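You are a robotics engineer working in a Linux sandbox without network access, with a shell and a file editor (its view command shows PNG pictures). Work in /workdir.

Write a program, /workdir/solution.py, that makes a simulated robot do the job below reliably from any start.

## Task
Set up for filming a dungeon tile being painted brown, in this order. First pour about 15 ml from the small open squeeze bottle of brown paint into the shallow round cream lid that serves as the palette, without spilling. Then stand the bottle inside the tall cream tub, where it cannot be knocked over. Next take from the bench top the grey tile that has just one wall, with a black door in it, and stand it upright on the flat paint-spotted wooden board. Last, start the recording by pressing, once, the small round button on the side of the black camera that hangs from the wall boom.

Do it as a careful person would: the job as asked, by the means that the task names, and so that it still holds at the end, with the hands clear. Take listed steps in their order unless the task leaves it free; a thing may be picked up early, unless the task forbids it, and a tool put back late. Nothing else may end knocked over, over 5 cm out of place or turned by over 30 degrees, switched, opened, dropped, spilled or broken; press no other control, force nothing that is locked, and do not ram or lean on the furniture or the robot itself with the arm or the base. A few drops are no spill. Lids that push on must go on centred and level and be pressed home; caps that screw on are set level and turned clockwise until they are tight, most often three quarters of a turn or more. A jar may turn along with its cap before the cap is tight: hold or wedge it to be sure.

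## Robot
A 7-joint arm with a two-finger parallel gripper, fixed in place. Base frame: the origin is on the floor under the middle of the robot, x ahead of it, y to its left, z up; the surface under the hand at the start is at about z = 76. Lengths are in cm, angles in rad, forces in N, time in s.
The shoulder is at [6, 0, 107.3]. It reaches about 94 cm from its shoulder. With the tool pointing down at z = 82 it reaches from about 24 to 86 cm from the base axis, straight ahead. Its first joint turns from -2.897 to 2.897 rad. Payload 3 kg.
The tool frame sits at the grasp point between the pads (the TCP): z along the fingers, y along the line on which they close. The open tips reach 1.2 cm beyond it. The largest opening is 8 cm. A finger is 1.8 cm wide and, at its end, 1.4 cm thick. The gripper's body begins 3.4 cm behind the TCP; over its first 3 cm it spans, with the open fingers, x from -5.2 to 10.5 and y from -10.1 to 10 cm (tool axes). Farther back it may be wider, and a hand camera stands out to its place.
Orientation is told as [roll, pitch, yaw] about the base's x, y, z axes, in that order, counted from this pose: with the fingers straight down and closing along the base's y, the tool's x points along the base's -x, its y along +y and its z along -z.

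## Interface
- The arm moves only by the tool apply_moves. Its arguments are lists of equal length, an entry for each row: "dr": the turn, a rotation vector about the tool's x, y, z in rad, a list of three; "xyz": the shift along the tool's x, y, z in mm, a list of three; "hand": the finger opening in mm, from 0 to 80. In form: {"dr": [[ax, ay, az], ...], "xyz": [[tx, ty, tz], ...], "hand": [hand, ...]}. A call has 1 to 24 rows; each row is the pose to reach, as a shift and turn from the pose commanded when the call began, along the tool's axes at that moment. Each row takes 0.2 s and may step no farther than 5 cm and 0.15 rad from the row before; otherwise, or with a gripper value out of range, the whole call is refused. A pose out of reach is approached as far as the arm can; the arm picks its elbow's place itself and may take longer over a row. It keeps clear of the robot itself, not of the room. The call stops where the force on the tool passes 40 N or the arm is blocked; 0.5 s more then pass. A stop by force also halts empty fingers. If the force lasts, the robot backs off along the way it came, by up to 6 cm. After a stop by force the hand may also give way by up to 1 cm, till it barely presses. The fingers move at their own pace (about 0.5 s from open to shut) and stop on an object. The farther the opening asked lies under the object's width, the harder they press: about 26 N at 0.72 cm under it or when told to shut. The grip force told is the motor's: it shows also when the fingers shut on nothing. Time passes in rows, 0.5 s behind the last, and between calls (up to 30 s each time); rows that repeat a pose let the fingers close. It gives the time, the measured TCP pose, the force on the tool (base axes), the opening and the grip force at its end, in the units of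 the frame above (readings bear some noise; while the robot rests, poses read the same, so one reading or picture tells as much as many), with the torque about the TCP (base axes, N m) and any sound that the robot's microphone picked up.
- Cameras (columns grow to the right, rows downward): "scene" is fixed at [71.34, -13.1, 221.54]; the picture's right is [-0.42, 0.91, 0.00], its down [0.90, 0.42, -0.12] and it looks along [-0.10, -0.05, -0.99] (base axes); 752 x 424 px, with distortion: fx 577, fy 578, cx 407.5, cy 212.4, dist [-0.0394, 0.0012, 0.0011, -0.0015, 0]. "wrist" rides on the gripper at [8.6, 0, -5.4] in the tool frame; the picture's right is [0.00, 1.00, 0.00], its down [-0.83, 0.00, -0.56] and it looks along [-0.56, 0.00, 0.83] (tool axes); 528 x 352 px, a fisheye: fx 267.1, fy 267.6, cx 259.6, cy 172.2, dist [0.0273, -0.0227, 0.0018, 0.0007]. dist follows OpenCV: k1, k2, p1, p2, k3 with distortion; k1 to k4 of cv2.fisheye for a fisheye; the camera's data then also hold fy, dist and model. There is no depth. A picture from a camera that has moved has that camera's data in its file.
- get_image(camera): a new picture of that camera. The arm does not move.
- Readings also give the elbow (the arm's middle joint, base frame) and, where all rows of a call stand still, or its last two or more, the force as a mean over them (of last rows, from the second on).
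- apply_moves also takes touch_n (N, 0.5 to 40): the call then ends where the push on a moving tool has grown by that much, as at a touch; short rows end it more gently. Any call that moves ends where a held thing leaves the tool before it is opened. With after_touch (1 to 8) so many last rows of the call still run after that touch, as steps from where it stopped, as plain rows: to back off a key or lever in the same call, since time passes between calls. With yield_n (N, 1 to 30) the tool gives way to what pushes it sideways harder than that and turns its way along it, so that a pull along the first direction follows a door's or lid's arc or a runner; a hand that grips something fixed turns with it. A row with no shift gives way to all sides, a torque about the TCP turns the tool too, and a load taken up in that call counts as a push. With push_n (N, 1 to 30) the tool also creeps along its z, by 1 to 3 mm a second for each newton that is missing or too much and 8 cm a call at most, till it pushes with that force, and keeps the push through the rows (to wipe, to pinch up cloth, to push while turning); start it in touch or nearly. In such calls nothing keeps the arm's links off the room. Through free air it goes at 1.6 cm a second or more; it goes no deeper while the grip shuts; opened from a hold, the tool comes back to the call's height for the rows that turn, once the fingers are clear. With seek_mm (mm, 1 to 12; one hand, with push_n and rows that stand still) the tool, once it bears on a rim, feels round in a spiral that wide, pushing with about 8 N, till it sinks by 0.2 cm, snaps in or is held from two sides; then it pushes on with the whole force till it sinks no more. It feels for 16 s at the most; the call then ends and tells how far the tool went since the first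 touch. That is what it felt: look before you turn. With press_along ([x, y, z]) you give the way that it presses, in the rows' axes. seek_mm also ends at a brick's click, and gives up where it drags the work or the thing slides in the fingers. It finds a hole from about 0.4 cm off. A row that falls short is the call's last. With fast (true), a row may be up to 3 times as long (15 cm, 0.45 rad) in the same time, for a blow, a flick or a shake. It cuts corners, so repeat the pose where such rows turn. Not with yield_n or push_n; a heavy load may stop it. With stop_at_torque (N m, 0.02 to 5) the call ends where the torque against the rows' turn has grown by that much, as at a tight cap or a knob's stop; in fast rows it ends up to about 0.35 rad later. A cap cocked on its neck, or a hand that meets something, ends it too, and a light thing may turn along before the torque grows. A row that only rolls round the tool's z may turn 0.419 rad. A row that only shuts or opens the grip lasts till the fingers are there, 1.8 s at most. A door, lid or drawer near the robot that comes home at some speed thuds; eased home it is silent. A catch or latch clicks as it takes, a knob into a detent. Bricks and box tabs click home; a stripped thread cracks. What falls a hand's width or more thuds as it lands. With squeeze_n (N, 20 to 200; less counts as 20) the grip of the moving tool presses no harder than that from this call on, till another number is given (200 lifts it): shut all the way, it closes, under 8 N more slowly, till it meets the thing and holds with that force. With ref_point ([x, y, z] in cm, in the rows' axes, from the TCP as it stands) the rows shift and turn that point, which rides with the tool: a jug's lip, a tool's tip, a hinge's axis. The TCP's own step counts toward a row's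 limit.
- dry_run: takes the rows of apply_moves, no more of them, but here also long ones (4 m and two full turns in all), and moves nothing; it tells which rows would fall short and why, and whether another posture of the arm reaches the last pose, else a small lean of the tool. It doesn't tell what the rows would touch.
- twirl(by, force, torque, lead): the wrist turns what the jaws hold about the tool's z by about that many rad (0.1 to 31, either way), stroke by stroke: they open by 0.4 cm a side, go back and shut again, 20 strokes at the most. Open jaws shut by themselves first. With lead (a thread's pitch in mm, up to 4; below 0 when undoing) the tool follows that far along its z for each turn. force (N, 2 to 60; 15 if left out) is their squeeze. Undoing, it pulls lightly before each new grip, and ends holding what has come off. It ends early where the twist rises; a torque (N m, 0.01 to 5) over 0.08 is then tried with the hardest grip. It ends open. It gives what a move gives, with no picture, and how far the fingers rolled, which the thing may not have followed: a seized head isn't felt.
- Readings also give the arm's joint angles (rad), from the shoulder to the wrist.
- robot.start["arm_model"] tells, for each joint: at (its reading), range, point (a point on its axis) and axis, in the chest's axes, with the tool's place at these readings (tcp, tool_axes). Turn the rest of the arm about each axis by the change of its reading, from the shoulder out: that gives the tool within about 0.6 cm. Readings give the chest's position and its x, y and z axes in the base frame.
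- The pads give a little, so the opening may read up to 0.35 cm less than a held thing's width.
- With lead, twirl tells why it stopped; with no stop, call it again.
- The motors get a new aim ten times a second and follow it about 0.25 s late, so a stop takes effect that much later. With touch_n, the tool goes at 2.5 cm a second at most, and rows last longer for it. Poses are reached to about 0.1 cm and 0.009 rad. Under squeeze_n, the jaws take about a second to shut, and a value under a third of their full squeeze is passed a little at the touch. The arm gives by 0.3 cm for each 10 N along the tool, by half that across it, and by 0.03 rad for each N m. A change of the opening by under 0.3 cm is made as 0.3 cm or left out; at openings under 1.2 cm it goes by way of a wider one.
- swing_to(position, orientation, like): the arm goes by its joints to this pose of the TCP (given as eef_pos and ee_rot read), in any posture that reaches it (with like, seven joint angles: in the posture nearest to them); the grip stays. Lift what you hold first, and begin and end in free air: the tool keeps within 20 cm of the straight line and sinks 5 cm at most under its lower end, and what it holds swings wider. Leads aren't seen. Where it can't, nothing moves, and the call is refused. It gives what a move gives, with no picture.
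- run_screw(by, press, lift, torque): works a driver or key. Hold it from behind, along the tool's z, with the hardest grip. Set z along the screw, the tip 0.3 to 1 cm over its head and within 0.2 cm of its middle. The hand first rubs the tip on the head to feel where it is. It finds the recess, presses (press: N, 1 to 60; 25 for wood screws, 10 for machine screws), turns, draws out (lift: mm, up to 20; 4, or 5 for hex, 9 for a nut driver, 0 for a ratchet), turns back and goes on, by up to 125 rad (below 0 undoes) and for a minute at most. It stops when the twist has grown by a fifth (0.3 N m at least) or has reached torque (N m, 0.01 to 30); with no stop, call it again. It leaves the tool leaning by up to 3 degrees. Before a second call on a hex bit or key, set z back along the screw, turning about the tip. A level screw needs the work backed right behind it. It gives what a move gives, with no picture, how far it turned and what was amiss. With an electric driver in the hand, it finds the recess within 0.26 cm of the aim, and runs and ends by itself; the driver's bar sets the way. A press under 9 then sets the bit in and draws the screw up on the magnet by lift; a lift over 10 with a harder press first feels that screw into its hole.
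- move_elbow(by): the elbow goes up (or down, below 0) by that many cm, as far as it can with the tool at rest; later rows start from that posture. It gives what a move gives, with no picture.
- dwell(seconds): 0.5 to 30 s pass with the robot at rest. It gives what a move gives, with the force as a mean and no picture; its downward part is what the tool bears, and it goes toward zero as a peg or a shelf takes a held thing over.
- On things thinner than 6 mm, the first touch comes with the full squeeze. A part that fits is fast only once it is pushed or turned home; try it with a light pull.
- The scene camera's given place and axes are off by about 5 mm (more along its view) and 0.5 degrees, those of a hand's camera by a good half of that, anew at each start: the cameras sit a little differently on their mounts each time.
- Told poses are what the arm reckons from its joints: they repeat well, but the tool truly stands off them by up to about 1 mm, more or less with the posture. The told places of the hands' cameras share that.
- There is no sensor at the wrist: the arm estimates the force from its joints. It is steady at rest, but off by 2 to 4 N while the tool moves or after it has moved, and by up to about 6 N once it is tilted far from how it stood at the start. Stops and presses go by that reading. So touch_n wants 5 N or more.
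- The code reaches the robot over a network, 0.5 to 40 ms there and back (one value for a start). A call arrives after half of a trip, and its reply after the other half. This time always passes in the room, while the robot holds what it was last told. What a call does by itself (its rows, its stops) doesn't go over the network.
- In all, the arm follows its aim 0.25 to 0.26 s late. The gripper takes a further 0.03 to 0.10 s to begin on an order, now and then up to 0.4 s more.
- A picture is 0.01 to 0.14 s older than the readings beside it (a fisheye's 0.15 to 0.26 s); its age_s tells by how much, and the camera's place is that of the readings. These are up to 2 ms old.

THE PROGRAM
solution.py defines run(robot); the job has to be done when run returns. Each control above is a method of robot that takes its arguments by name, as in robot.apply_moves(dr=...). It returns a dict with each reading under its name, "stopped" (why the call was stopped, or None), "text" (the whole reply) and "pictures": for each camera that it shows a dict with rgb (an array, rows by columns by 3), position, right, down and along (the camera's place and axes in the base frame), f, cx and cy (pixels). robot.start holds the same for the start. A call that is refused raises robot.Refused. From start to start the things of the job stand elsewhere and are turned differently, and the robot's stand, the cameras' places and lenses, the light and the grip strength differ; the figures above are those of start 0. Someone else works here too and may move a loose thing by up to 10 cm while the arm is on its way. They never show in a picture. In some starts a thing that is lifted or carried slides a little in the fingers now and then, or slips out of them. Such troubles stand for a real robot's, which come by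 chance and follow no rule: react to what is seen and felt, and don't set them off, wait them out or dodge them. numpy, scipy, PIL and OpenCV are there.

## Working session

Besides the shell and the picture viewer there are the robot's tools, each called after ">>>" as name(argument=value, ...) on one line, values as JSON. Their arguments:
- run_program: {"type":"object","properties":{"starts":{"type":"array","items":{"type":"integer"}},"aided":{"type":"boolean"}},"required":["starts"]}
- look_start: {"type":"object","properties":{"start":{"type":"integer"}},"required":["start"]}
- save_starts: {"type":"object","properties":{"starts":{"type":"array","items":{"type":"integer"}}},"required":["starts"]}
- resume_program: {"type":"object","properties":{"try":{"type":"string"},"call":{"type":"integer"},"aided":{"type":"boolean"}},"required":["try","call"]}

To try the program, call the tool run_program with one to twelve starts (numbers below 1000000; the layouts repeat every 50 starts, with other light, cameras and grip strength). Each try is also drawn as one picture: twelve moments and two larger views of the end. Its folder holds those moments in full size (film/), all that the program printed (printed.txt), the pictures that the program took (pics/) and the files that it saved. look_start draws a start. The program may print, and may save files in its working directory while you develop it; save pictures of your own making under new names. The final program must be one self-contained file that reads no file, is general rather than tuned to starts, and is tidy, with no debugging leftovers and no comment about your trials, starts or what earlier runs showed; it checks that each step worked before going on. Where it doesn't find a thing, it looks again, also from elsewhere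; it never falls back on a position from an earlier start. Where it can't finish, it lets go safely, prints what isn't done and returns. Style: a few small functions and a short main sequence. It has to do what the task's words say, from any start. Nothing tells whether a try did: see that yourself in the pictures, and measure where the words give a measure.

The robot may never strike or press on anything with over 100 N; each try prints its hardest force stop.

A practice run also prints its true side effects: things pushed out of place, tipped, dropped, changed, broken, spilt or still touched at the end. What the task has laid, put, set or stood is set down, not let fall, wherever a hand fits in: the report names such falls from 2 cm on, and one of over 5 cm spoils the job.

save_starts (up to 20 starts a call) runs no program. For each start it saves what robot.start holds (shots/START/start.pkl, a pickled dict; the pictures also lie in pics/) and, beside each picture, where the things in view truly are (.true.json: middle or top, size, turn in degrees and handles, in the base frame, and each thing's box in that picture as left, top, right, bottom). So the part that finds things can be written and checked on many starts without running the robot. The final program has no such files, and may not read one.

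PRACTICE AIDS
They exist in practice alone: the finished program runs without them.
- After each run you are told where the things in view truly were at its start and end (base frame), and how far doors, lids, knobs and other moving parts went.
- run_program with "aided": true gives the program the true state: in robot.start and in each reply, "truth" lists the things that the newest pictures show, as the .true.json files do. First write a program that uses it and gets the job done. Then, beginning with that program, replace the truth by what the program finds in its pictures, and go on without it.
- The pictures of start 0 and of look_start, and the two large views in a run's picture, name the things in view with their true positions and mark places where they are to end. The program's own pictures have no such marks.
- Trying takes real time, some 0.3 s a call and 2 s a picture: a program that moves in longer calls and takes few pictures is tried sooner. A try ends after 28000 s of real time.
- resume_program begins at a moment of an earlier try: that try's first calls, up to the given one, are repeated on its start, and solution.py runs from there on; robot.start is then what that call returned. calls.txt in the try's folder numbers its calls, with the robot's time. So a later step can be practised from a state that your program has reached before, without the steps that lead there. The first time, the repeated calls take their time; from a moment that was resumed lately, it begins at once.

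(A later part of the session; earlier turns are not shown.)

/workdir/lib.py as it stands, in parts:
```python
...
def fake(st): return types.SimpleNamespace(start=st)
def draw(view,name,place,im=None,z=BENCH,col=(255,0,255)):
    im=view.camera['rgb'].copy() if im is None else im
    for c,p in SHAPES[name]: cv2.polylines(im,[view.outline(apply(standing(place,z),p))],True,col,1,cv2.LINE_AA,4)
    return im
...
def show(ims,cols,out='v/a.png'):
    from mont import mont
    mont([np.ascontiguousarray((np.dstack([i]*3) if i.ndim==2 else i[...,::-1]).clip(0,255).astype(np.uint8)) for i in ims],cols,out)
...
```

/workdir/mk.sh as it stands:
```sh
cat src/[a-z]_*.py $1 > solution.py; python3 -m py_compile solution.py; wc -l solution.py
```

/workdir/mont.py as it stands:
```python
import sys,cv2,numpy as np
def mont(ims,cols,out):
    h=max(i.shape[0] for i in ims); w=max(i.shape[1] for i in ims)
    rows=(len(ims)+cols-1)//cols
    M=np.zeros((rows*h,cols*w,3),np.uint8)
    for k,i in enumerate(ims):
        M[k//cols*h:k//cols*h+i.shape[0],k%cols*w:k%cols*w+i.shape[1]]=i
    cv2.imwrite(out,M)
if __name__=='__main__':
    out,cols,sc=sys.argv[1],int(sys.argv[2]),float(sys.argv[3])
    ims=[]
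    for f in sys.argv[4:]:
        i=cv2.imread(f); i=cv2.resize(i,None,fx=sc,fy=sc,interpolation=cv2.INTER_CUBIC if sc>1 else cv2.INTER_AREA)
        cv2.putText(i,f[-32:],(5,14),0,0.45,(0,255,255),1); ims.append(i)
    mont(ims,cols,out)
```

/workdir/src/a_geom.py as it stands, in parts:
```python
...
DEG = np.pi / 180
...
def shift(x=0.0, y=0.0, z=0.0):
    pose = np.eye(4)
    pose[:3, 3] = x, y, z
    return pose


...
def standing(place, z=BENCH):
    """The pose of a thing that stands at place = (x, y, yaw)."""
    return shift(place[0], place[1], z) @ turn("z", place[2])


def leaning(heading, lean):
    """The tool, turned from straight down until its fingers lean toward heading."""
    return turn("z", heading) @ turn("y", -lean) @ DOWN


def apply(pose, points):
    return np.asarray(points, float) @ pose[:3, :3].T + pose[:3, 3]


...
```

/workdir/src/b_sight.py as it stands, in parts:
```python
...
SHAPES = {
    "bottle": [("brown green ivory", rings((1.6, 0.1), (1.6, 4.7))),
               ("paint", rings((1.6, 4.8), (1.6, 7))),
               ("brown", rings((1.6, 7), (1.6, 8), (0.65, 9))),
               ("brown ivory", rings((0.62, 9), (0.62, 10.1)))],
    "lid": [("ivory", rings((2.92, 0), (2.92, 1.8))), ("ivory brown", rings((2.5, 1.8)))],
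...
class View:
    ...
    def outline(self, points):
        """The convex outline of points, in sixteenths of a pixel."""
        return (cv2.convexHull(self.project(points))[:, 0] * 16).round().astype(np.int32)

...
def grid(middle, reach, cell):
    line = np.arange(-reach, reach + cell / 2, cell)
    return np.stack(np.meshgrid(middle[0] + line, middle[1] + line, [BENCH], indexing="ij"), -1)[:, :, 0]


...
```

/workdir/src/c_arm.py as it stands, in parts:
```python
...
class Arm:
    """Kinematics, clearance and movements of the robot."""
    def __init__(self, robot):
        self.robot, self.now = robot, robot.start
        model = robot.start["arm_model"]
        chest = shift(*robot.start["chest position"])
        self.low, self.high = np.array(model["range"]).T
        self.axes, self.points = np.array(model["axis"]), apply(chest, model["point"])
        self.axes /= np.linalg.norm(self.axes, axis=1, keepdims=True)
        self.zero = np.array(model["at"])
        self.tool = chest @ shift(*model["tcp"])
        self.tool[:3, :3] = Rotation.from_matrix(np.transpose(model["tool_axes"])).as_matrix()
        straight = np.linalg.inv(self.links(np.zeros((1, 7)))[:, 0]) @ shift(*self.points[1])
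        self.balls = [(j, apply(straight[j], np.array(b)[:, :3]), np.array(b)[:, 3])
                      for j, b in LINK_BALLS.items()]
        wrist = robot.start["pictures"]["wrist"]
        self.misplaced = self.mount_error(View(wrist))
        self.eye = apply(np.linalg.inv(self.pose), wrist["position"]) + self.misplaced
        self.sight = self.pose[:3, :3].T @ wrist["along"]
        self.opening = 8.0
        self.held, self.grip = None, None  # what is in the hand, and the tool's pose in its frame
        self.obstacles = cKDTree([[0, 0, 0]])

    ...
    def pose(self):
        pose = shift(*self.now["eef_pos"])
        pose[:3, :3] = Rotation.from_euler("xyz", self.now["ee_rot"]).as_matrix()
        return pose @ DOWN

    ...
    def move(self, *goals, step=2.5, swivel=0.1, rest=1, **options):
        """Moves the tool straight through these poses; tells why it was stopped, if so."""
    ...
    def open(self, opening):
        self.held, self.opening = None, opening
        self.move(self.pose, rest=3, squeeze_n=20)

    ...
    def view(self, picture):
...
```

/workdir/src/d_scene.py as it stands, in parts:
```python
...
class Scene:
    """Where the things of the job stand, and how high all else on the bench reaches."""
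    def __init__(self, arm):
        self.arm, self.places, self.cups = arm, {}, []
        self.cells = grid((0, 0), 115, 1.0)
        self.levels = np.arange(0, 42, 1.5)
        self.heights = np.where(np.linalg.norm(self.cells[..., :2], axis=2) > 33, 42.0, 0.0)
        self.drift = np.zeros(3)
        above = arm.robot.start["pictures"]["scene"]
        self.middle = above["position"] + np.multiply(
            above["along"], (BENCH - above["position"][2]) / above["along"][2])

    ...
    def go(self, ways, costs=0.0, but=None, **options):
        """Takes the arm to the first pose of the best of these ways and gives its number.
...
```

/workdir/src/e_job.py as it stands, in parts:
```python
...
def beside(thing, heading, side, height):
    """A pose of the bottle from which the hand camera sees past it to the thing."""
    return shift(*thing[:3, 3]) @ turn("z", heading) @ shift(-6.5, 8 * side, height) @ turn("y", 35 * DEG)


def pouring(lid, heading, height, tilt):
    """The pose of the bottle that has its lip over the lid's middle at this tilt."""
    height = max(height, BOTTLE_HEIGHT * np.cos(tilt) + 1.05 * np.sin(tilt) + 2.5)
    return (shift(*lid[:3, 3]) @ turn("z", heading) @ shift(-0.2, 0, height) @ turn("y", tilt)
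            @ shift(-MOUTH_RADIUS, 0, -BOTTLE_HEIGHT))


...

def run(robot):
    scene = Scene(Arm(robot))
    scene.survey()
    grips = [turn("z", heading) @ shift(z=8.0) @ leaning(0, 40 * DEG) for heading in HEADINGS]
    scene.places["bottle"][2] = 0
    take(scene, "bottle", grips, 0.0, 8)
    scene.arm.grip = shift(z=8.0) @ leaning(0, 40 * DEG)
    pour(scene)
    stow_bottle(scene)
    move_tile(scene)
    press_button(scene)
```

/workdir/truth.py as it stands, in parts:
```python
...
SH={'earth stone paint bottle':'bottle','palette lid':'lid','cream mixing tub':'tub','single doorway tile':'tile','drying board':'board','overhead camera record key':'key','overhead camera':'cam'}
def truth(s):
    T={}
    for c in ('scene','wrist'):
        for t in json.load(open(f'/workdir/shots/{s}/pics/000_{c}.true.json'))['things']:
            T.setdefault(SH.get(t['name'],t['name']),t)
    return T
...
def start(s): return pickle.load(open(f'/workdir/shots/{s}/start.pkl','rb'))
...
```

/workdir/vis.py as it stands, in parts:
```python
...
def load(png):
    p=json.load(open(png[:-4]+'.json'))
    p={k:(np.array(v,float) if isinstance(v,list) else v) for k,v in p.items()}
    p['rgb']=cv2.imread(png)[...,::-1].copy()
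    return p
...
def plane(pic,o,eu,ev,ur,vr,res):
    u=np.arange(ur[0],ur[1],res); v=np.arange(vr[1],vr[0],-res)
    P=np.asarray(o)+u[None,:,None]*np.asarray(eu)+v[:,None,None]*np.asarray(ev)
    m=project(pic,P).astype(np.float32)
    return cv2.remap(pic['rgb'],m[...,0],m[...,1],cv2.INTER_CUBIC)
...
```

```bash
cd /workdir && export OMP_NUM_THREADS=1 OPENBLAS_NUM_THREADS=1 && wc -l src/* && cat >> lib.py <<'E'
class Run:
    def __init__(s,folder):
        s.start,s.log,extra=pickle.load(open('runs/'+folder+'/log.pkl','rb')); s.arm=Arm(fake(s.start)); s.scene=Scene(s.arm)
        if extra: s.scene.heights,s.scene.cups=extra
        s.pics=[k+1 for k,e in enumerate(s.log) if e['call']=='get_image']
    def at(s,k):
        e=s.log[k-1]; a=s.arm; a.now=e['now']; a.held=e['held']; a.grip=e['grip']; s.scene.places={n:np.array(p) for n,p in e['places'].items()}
        s.truth={SH.get(t['name'],t['name']):t for t in e['reply'].get('truth',[])}
        if e['call']=='get_image': return a.view(list(e['reply']['pictures'].values())[0])
    def where(s,k): return '>'.join(x for x in s.log[k-1]['stack'][2:] if x not in('look','f','<listcomp>'))
    def picture(s,k,lines=True):
        v=s.at(k); im=v.camera['rgb'].copy()
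        if lines:
            for n,p in s.scene.places.items():
                if n!=s.arm.held and (np.r_[p[:2],80]-v.eye)@v.axes[2]>3: draw(v,n,p,im)
            if s.arm.held:
                for c,p in SHAPES[s.arm.held]: cv2.polylines(im,[v.outline(apply(s.arm.pose@np.linalg.inv(s.arm.grip),p))],True,(0,255,0),1,cv2.LINE_AA,4)
        cv2.putText(im,f'{k} {s.where(k)}',(20,14),0,0.45,(255,255,0)); return cv2.resize(im,(528,352))
E
cat > rv.py <<'E'
from lib import *
r=Run(sys.argv[1]); ks=eval(sys.argv[2]) if len(sys.argv)>2 else None
if ks is None: print([(k,r.where(k)) for k in r.pics])
else: show([r.picture(k) for k in ks],min(3,len(ks)))
E
python3 rv.py 014_start0; python3 rv.py 014_start24; python3 - <<'E'
from lib import *
a,b=Run('014_start0'),Run('014_start24')
show([a.picture(k) for k in a.pics[6:10]+a.pics[12:15]]+[b.picture(k) for k in b.pics[6:8]],3)
E
```

```text
   83 src/a_geom.py
  230 src/b_sight.py
  268 src/c_arm.py
  163 src/d_scene.py
  222 src/e_job.py
  966 total
[(2, 'survey'), (3, 'survey'), (5, 'survey'), (6, 'survey'), (10, 'survey'), (11, 'survey'), (16, 'take>reach>confirm'), (18, 'take>confirm'), (27, 'pour>reach>confirm'), (28, 'pour'), (32, 'pour'), (36, 'pour'), (40, 'pour'), (42, 'pour>confirm>search'), (43, 'pour>confirm>search'), (46, 'pour>reach>confirm'), (48, 'pour>reach>confirm>search'), (49, 'pour>reach>confirm>search'), (56, 'pour>reach>confirm>search'), (57, 'pour>reach>confirm>search'), (64, 'pour>reach>confirm>search'), (65, 'pour>reach>confirm>search'), (68, 'pour>reach>confirm'), (70, 'pour>reach>confirm>search'), (71, 'pour>reach>confirm>search'), (73, 'pour>reach>confirm'), (75, 'pour>reach>confirm>search'), (76, 'pour>reach>confirm>search'), (78, 'pour>reach>confirm'), (80, 'pour>reach>confirm>search'), (81, 'pour>reach>confirm>search')]
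[(2, 'survey'), (3, 'survey'), (5, 'survey'), (6, 'survey'), (10, 'survey'), (11, 'survey'), (17, 'take>reach>confirm'), (20, 'take>reach>confirm>search'), (21, 'take>reach>confirm>search'), (24, 'take>reach>confirm'), (26, 'take>reach>confirm>search'), (27, 'take>reach>confirm>search'), (30, 'take>reach>confirm'), (33, 'take>reach>confirm>search'), (34, 'take>reach>confirm>search'), (36, 'take>reach>confirm'), (38, 'take>reach>confirm>search'), (39, 'take>reach>confirm>search')]
```

View /workdir/v/a.png

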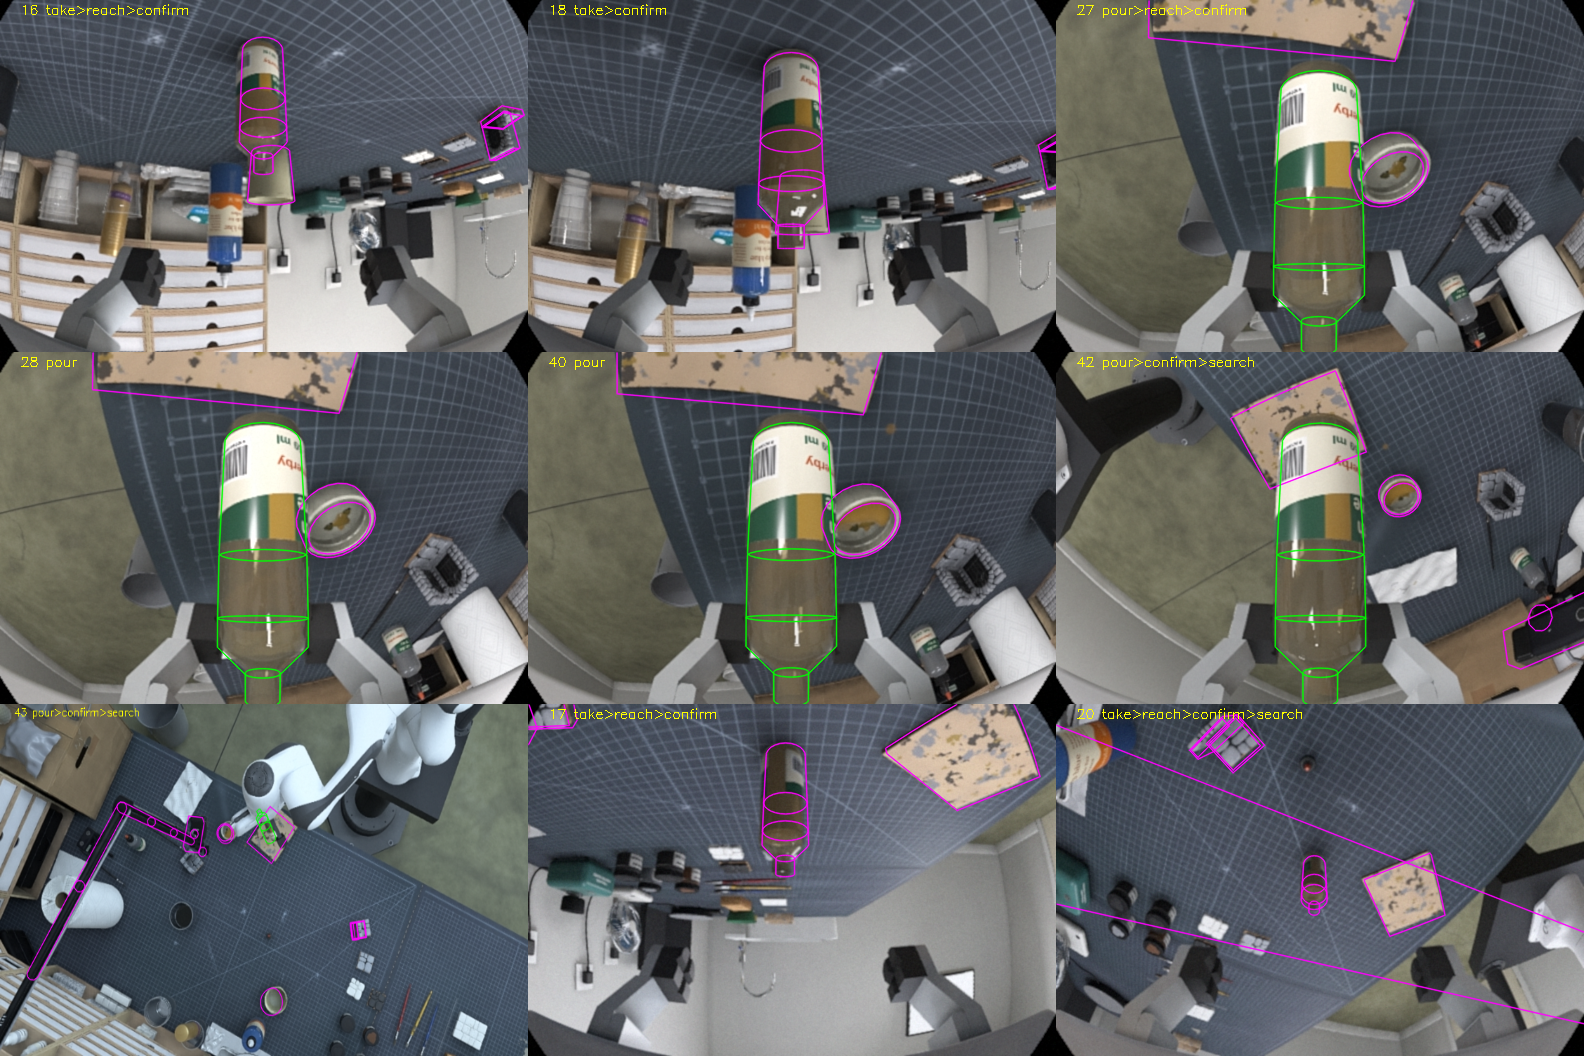

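```bash
cd /workdir && export OMP_NUM_THREADS=1 OPENBLAS_NUM_THREADS=1 && sed -n 22,41p runs/014_start0/calls.txt | tr '\n' ';'; python3 - <<'E'
from lib import *
a=Run('014_start0'); ims=[]
h=4.45
for k in (36,40,42):
    v=a.at(k); c=[52.2,-46.6,76]
    ims.append(vis.grid(vis.plane(v.camera,c,[np.cos(h),np.sin(h),0],[-np.sin(h),np.cos(h),0],(-16,6),(-8,8),0.04),(-16,6),(-8,8),0.04,2))
    B=a.arm.pose@np.linalg.inv(a.arm.grip); t=a.truth['bottle']; print(k,apply(B,[0,0,5.05]).round(2),t['centre'],t['tilt'],np.degrees(np.arccos(B[2,2])).round(1),a.arm.now['finger_gap'])
print(a.log[37]['reply']['text'])
show(ims,3)
E
```

```text
22 39.1 s swing_to;23 40.6 s swing_to;24 42.0 s swing_to;25 43.5 s swing_to;26 44.9 s swing_to;27 45.0 s get_image;28 45.2 s get_image;29 49.4 s apply_moves;30 59.9 s dwell;31 65.2 s apply_moves;32 65.2 s get_image;33 69.4 s apply_moves;34 79.9 s dwell;35 85.2 s apply_moves;36 85.2 s get_image;37 89.4 s apply_moves;38 99.9 s dwell;39 105.2 s apply_moves;40 105.2 s get_image;41 108.0 s swing_to;36 [ 45.43 -40.8   84.59] [45.4, -40.5, 84.7] 35 35.0 3.07
40 [ 45.49 -40.9   84.65] [45.5, -40.6, 84.8] 35 34.9 3.05
42 [ 48.67 -30.66 102.24] [48.8, -30.5, 102.4] 39 39.2 3.05
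time_s: 99.9
eef_pos: [52.79, -44.17, 80.98]
ee_rot: [0.408, 0.719, -1.518]
force: [0.0, 0.9, -3.9]
mean force: [0.02, 0.94, -3.8]
moment: [0.24, -0.22, 0.07]
finger_gap: 3.07
gripper_force: 17.7
joint angles: [-1.496, 1.021, 0.709, 1.55, 0.15, 1.093, 0.625]
elbow: [13.62, -29.68, 118.49]
chest position: [0.01, 0.01, 107.31]
chest axes: [[1.0, 0.0, 0.0], [0.0, 1.0, 0.0], [0.0, 0.0, 1.0]]
```

View /workdir/v/a.png

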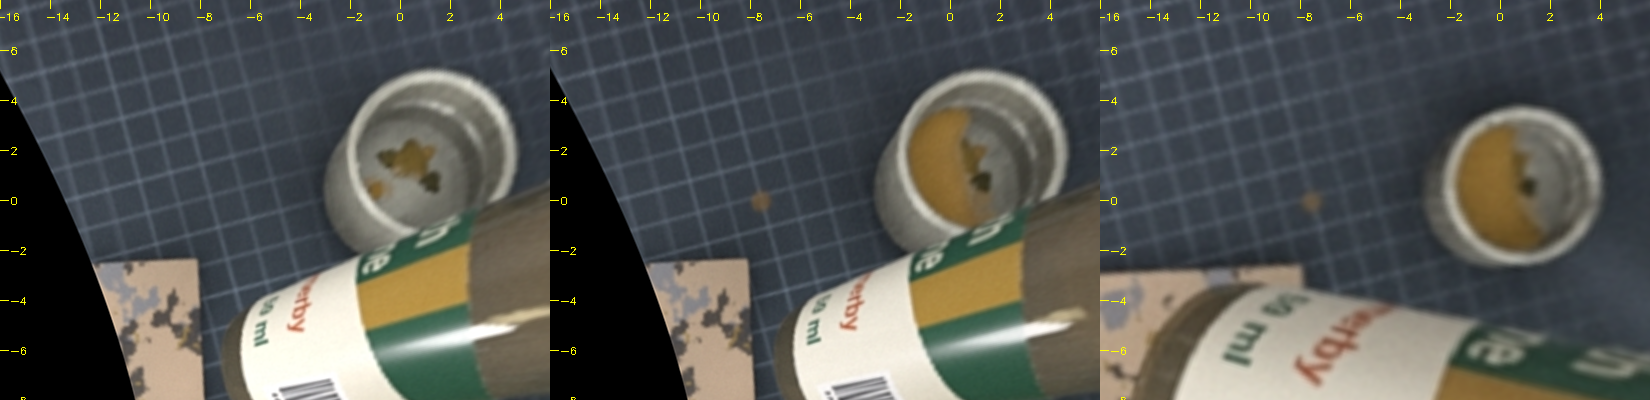

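```bash
cd /workdir && cat > ex10.py <<'E'
import pickle
def run(robot):
    arm=Arm(robot); arm.misplaced=np.array([-0.19,-0.19,0.52]); log=[]
    arm.opening=0; arm.held='bottle'; arm.grip=shift(z=8.0)@leaning(0,40*DEG)
    def snap(n): log.append((n,arm.now,robot.get_image(camera='wrist')))
    P=lambda c,t:pouring(standing([*c,0]),0,4.4,t*DEG)@arm.grip
    scene=Scene(arm)
    tests=[((58,-22),77,10),((58,-14),81,10),((58,-6),86,0.5),((68,-14),86,15),((68,-6),94,0.5)]
    arm.move(shift(0,0,8)@arm.pose)
    for i,(c,t,w) in enumerate(tests):
        scene.go([[shift(z=6)@P(c,45),P(c,45),P(c,70),P(c,95)]],need=-0.9)
        arm.move(P(c,45),P(c,60),P(c,70),P(c,t),swivel=0.06); snap(f'in{i}')
        arm.now=robot.dwell(seconds=min(w,2)); snap(f'in{i}b')
        if w>2: arm.now=robot.dwell(seconds=w-2); snap(f'in{i}c')
        arm.move(P(c,70),P(c,60),P(c,45),swivel=0.06,rest=5)
        arm.move(shift(-4,0,6)@beside(standing([*c,0]),0,-1,4.5)@arm.grip); snap(f'after{i}')
    pickle.dump((robot.start,log),open('log.pkl','wb'))
E
sed -i 's/^        wrist = robot.start\["pictures"\]\["wrist"\]/        wrist = robot.get_image(camera="wrist")["pictures"]["wrist"]/' src/c_arm.py; sed -i 's/above = arm.robot.start\["pictures"\]\["scene"\]/above = arm.robot.start["pictures"]["scene"]/' src/d_scene.py
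python3 - <<'E'
s=open('/workdir/ex10.py').read()
s=s.replace("def run(robot):\n    arm=Arm(robot);","def run(robot):\n    now=robot.start; robot.start=pickle.load(open('/workdir/shots/0/start.pkl','rb')); arm=Arm(robot); arm.now=now;")
open('/workdir/ex10.py','w').write(s)
E
sed -i 's/^        wrist = robot.get_image(camera="wrist")\["pictures"\]\["wrist"\]/        wrist = robot.start["pictures"]["wrist"]/' src/c_arm.py; sh mk.sh ex10.py
```

```text
983 solution.py
```

>>> resume_program(try="014_start0", call=26)

```text
start 0: the program crashed; ended at 47 s after 1 calls; force stops 0; side effects: earth stone is still touched; picture: runs/015_start0/film.png
truly, at the start (base frame, cm): earth stone paint bottle middle [70.2, -23.4, 81.1], turned -121.0 degrees; palette lid middle [52.2, -46.6, 76.9], turned -87.0 degrees; cream mixing tub middle [90.1, -10.1, 80.0], turned 88.0 degrees; single doorway tile middle [59.2, 9.1, 78.9], turned -145.0 degrees; drying board middle [45.8, -31.4, 76.3], turned -12.0 degrees; overhead camera record key middle [61.3, -46.1, 103.5], slid to -0.0 (shut 0.0, open 0.2)
truly, at the end (base frame, cm): earth stone paint bottle middle [45.2, -40.7, 92.8], turned 127.0 degrees; palette lid middle [52.2, -46.6, 76.9], turned -87.0 degrees; cream mixing tub middle [90.1, -10.1, 80.0], turned 88.0 degrees; single doorway tile middle [59.2, 9.1, 78.9], turned -145.0 degrees; drying board middle [45.8, -31.4, 76.3], turned -12.0 degrees; overhead camera middle [59.6, -49.0, 102.7], turned to -35.0 degrees (shut -35.0, open 35.0); used paper towel middle [47.5, -66.0, 76.4], its own corners [[56.8, -62.1, 76.9], [40.2, -59.5, 76.0], [38.3, -70.1, 76.4], [54.8, -72.6, 76.3]], 100% lying open; corner doorway tile middle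 [66.5, -54.2, 78.9], turned 160.0 degrees; fine paint brush middle [63.8, -66.0, 76.3], turned 86.0 degrees; rinse water cup middle [82.0, -48.6, 81.0], turned -90.0 degrees; castle grey paint bottle cap middle [69.5, -74.5, 87.5], turned -150.0 degrees; earth stone paint bottle cap middle [75.0, -20.0, 77.9], turned -90.0 degrees; castle grey paint bottle middle [69.5, -74.5, 81.2], turned -150.0 degrees
truly, parts that move: overhead camera record key slides from 0 (shut) to 2 (open) mm: -0 at the start, -0 to -0 on the way, -0 at the end; overhead camera turns from -35 (shut) to 35 (open) degrees: -35 at the start, -35 to -35 on the way, -35 at the end
Traceback (most recent call last):
  File "solution.py", line 977, in run
    scene.go([[shift(z=6)@P(c,45),P(c,45),P(c,70),P(c,95)]],need=-0.9)
    ~~~~~~~~^^^^^^^^^^^^^^^^^^^^^^^^^^^^^^^^^^^^^^^^^^^^^^^^^^^^^^^^^^
  File "solution.py", line 660, in go
    raise Trouble("no clear way for the arm")
<run_path>.Trouble: no clear way for the arm
```

```bash
cd /workdir && cat > dev_restore.py <<'E'

import pickle
def restore(robot,folder,call):
    st,log,extra=pickle.load(open('/workdir/runs/'+folder+'/log.pkl','rb'))
    now=robot.start; robot.start=st; arm=Arm(robot); scene=Scene(arm); e=log[call-1]
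    arm.now=now if 'eef_pos' in now else e['now']
    scene.heights,scene.cups=extra; scene.places={n:np.array(p) for n,p in e['places'].items()}; arm.held,arm.grip=e['held'],e['grip']
    arm.opening=0 if arm.held else arm.now['finger_gap']
    return arm,scene
E
python3 - <<'E'
s=open('/workdir/ex10.py').read()
a=s.index('    now=robot.start'); b=s.index('    def snap')
s=s[:a]+"    arm,scene=restore(robot,'014_start0',26); log=[]\n"+s[b:]
s=s.replace("    scene=Scene(arm)\n","")
open('/workdir/ex10.py','w').write(s)
E
sh mk.sh "dev_restore.py ex10.py"
```

```text
990 solution.py
```

>>> resume_program(try="014_start0", call=26)

```text
start 0: the program crashed; ended at 120 s after 33 calls; force stops 0; side effects: spilled 4 ml or g; earth stone is still touched; something was spilt; picture: runs/016_start0/film.png
truly, at the start (base frame, cm): earth stone paint bottle middle [70.2, -23.4, 81.1], turned -121.0 degrees; palette lid middle [52.2, -46.6, 76.9], turned -87.0 degrees; cream mixing tub middle [90.1, -10.1, 80.0], turned 88.0 degrees; single doorway tile middle [59.2, 9.1, 78.9], turned -145.0 degrees; drying board middle [45.8, -31.4, 76.3], turned -12.0 degrees; overhead camera record key middle [61.3, -46.1, 103.5], slid to -0.0 (shut 0.0, open 0.2)
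truly, at the end (base frame, cm): earth stone paint bottle middle [50.1, -14.0, 90.7], turned -146.0 degrees; palette lid middle [52.2, -46.6, 76.9], turned -87.0 degrees; cream mixing tub middle [90.1, -10.1, 80.0], turned 88.0 degrees; single doorway tile middle [59.2, 9.1, 78.9], turned -145.0 degrees; drying board middle [45.8, -31.4, 76.3], turned -12.0 degrees; earth stone paint bottle cap middle [75.0, -20.0, 77.9], turned -90.0 degrees; grey floor tile middle [68.0, 14.0, 76.4], turned -85.0 degrees; overhead camera middle [59.6, -49.0, 102.7], turned to -35.0 degrees (shut -35.0, open 35.0); bare floor tile middle [76.5, 14.0, 76.3], turned -93.0 degrees
truly, parts that move: overhead camera record key slides from 0 (shut) to 2 (open) mm: -0 at the start, -0 to -0 on the way, -0 at the end; overhead camera turns from -35 (shut) to 35 (open) degrees: -35 at the start, -35 to -35 on the way, -35 at the end
Traceback (most recent call last):
  File "solution.py", line 984, in run
    scene.go([[shift(z=6)@P(c,45),P(c,45),P(c,70),P(c,95)]],need=-0.9)
    ~~~~~~~~^^^^^^^^^^^^^^^^^^^^^^^^^^^^^^^^^^^^^^^^^^^^^^^^^^^^^^^^^^
  File "solution.py", line 660, in go
    raise Trouble("no clear way for the arm")
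<run_path>.Trouble: no clear way for the arm
```

```bash
cd /workdir && ls runs/016_start0/pics/*.png && python3 mont.py v/a.png 4 0.8 $(ls runs/016_start0/pics/*_wrist.png | tail -8)
```

```text
runs/016_start0/pics/042_wrist.png
runs/016_start0/pics/044_wrist.png
runs/016_start0/pics/047_wrist.png
runs/016_start0/pics/051_wrist.png
runs/016_start0/pics/055_wrist.png
runs/016_start0/pics/057_wrist.png
runs/016_start0/pics/060_wrist.png
runs/016_start0/pics/064_wrist.png
runs/016_start0/pics/070_wrist.png
runs/016_start0/pics/072_wrist.png
runs/016_start0/pics/076_wrist.png
```

View /workdir/v/a.png

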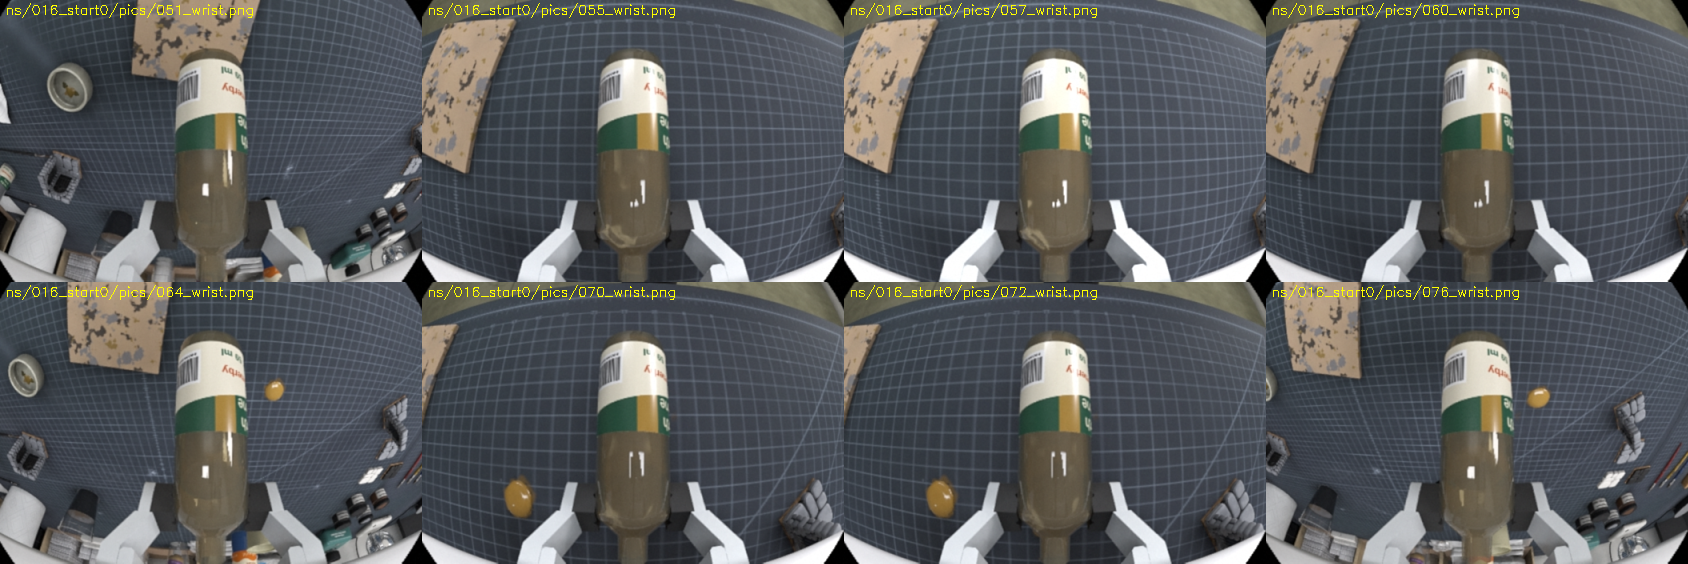

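```bash
cd /workdir && export OMP_NUM_THREADS=1 OPENBLAS_NUM_THREADS=1 && python3 - <<'E'
from lib import *
ims=[]
for k,c in ((51,(58,-22)),(64,(58,-14)),(76,(58,-6)),(72,(58,-14))):
    p=vis.load(f'runs/016_start0/pics/{k:03d}_wrist.png')
    R=np.array([p['right'],p['down'],p['along']]); cam=np.array([[0,1,0],[-.83,0,-.56],[-.56,0,.83]])
    p['position']=p['position']+R.T@cam@np.array([-0.19,-0.19,0.52])
    ims.append(vis.grid(vis.plane(p,[*c,76.1],[1,0,0],[0,1,0],(-12,5),(-4,4),0.025),(-12,5),(-4,4),0.025,1))
show(ims,2)
E
cat runs/016_start0/calls.txt | tail -36 | tr '\n' ';'
```

```text
24 42.0 s swing_to;25 43.5 s swing_to;26 44.9 s swing_to;27 46.8 s apply_moves;28 51.5 s swing_to;29 53.0 s swing_to;30 54.5 s swing_to;31 55.9 s swing_to;32 59.4 s apply_moves;33 59.4 s get_image;34 62.0 s dwell;35 62.0 s get_image;36 70.5 s dwell;37 70.5 s get_image;38 74.2 s apply_moves;39 76.0 s apply_moves;40 76.0 s get_image;41 78.3 s swing_to;42 82.0 s apply_moves;43 82.0 s get_image;44 84.5 s dwell;45 84.5 s get_image;46 93.1 s dwell;47 93.1 s get_image;48 97.0 s apply_moves;49 98.7 s apply_moves;50 98.7 s get_image;51 106.1 s swing_to;52 108.4 s swing_to;53 113.1 s apply_moves;54 113.1 s get_image;55 114.1 s dwell;56 114.1 s get_image;57 118.3 s apply_moves;58 120.0 s apply_moves;59 120.0 s get_image;
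```

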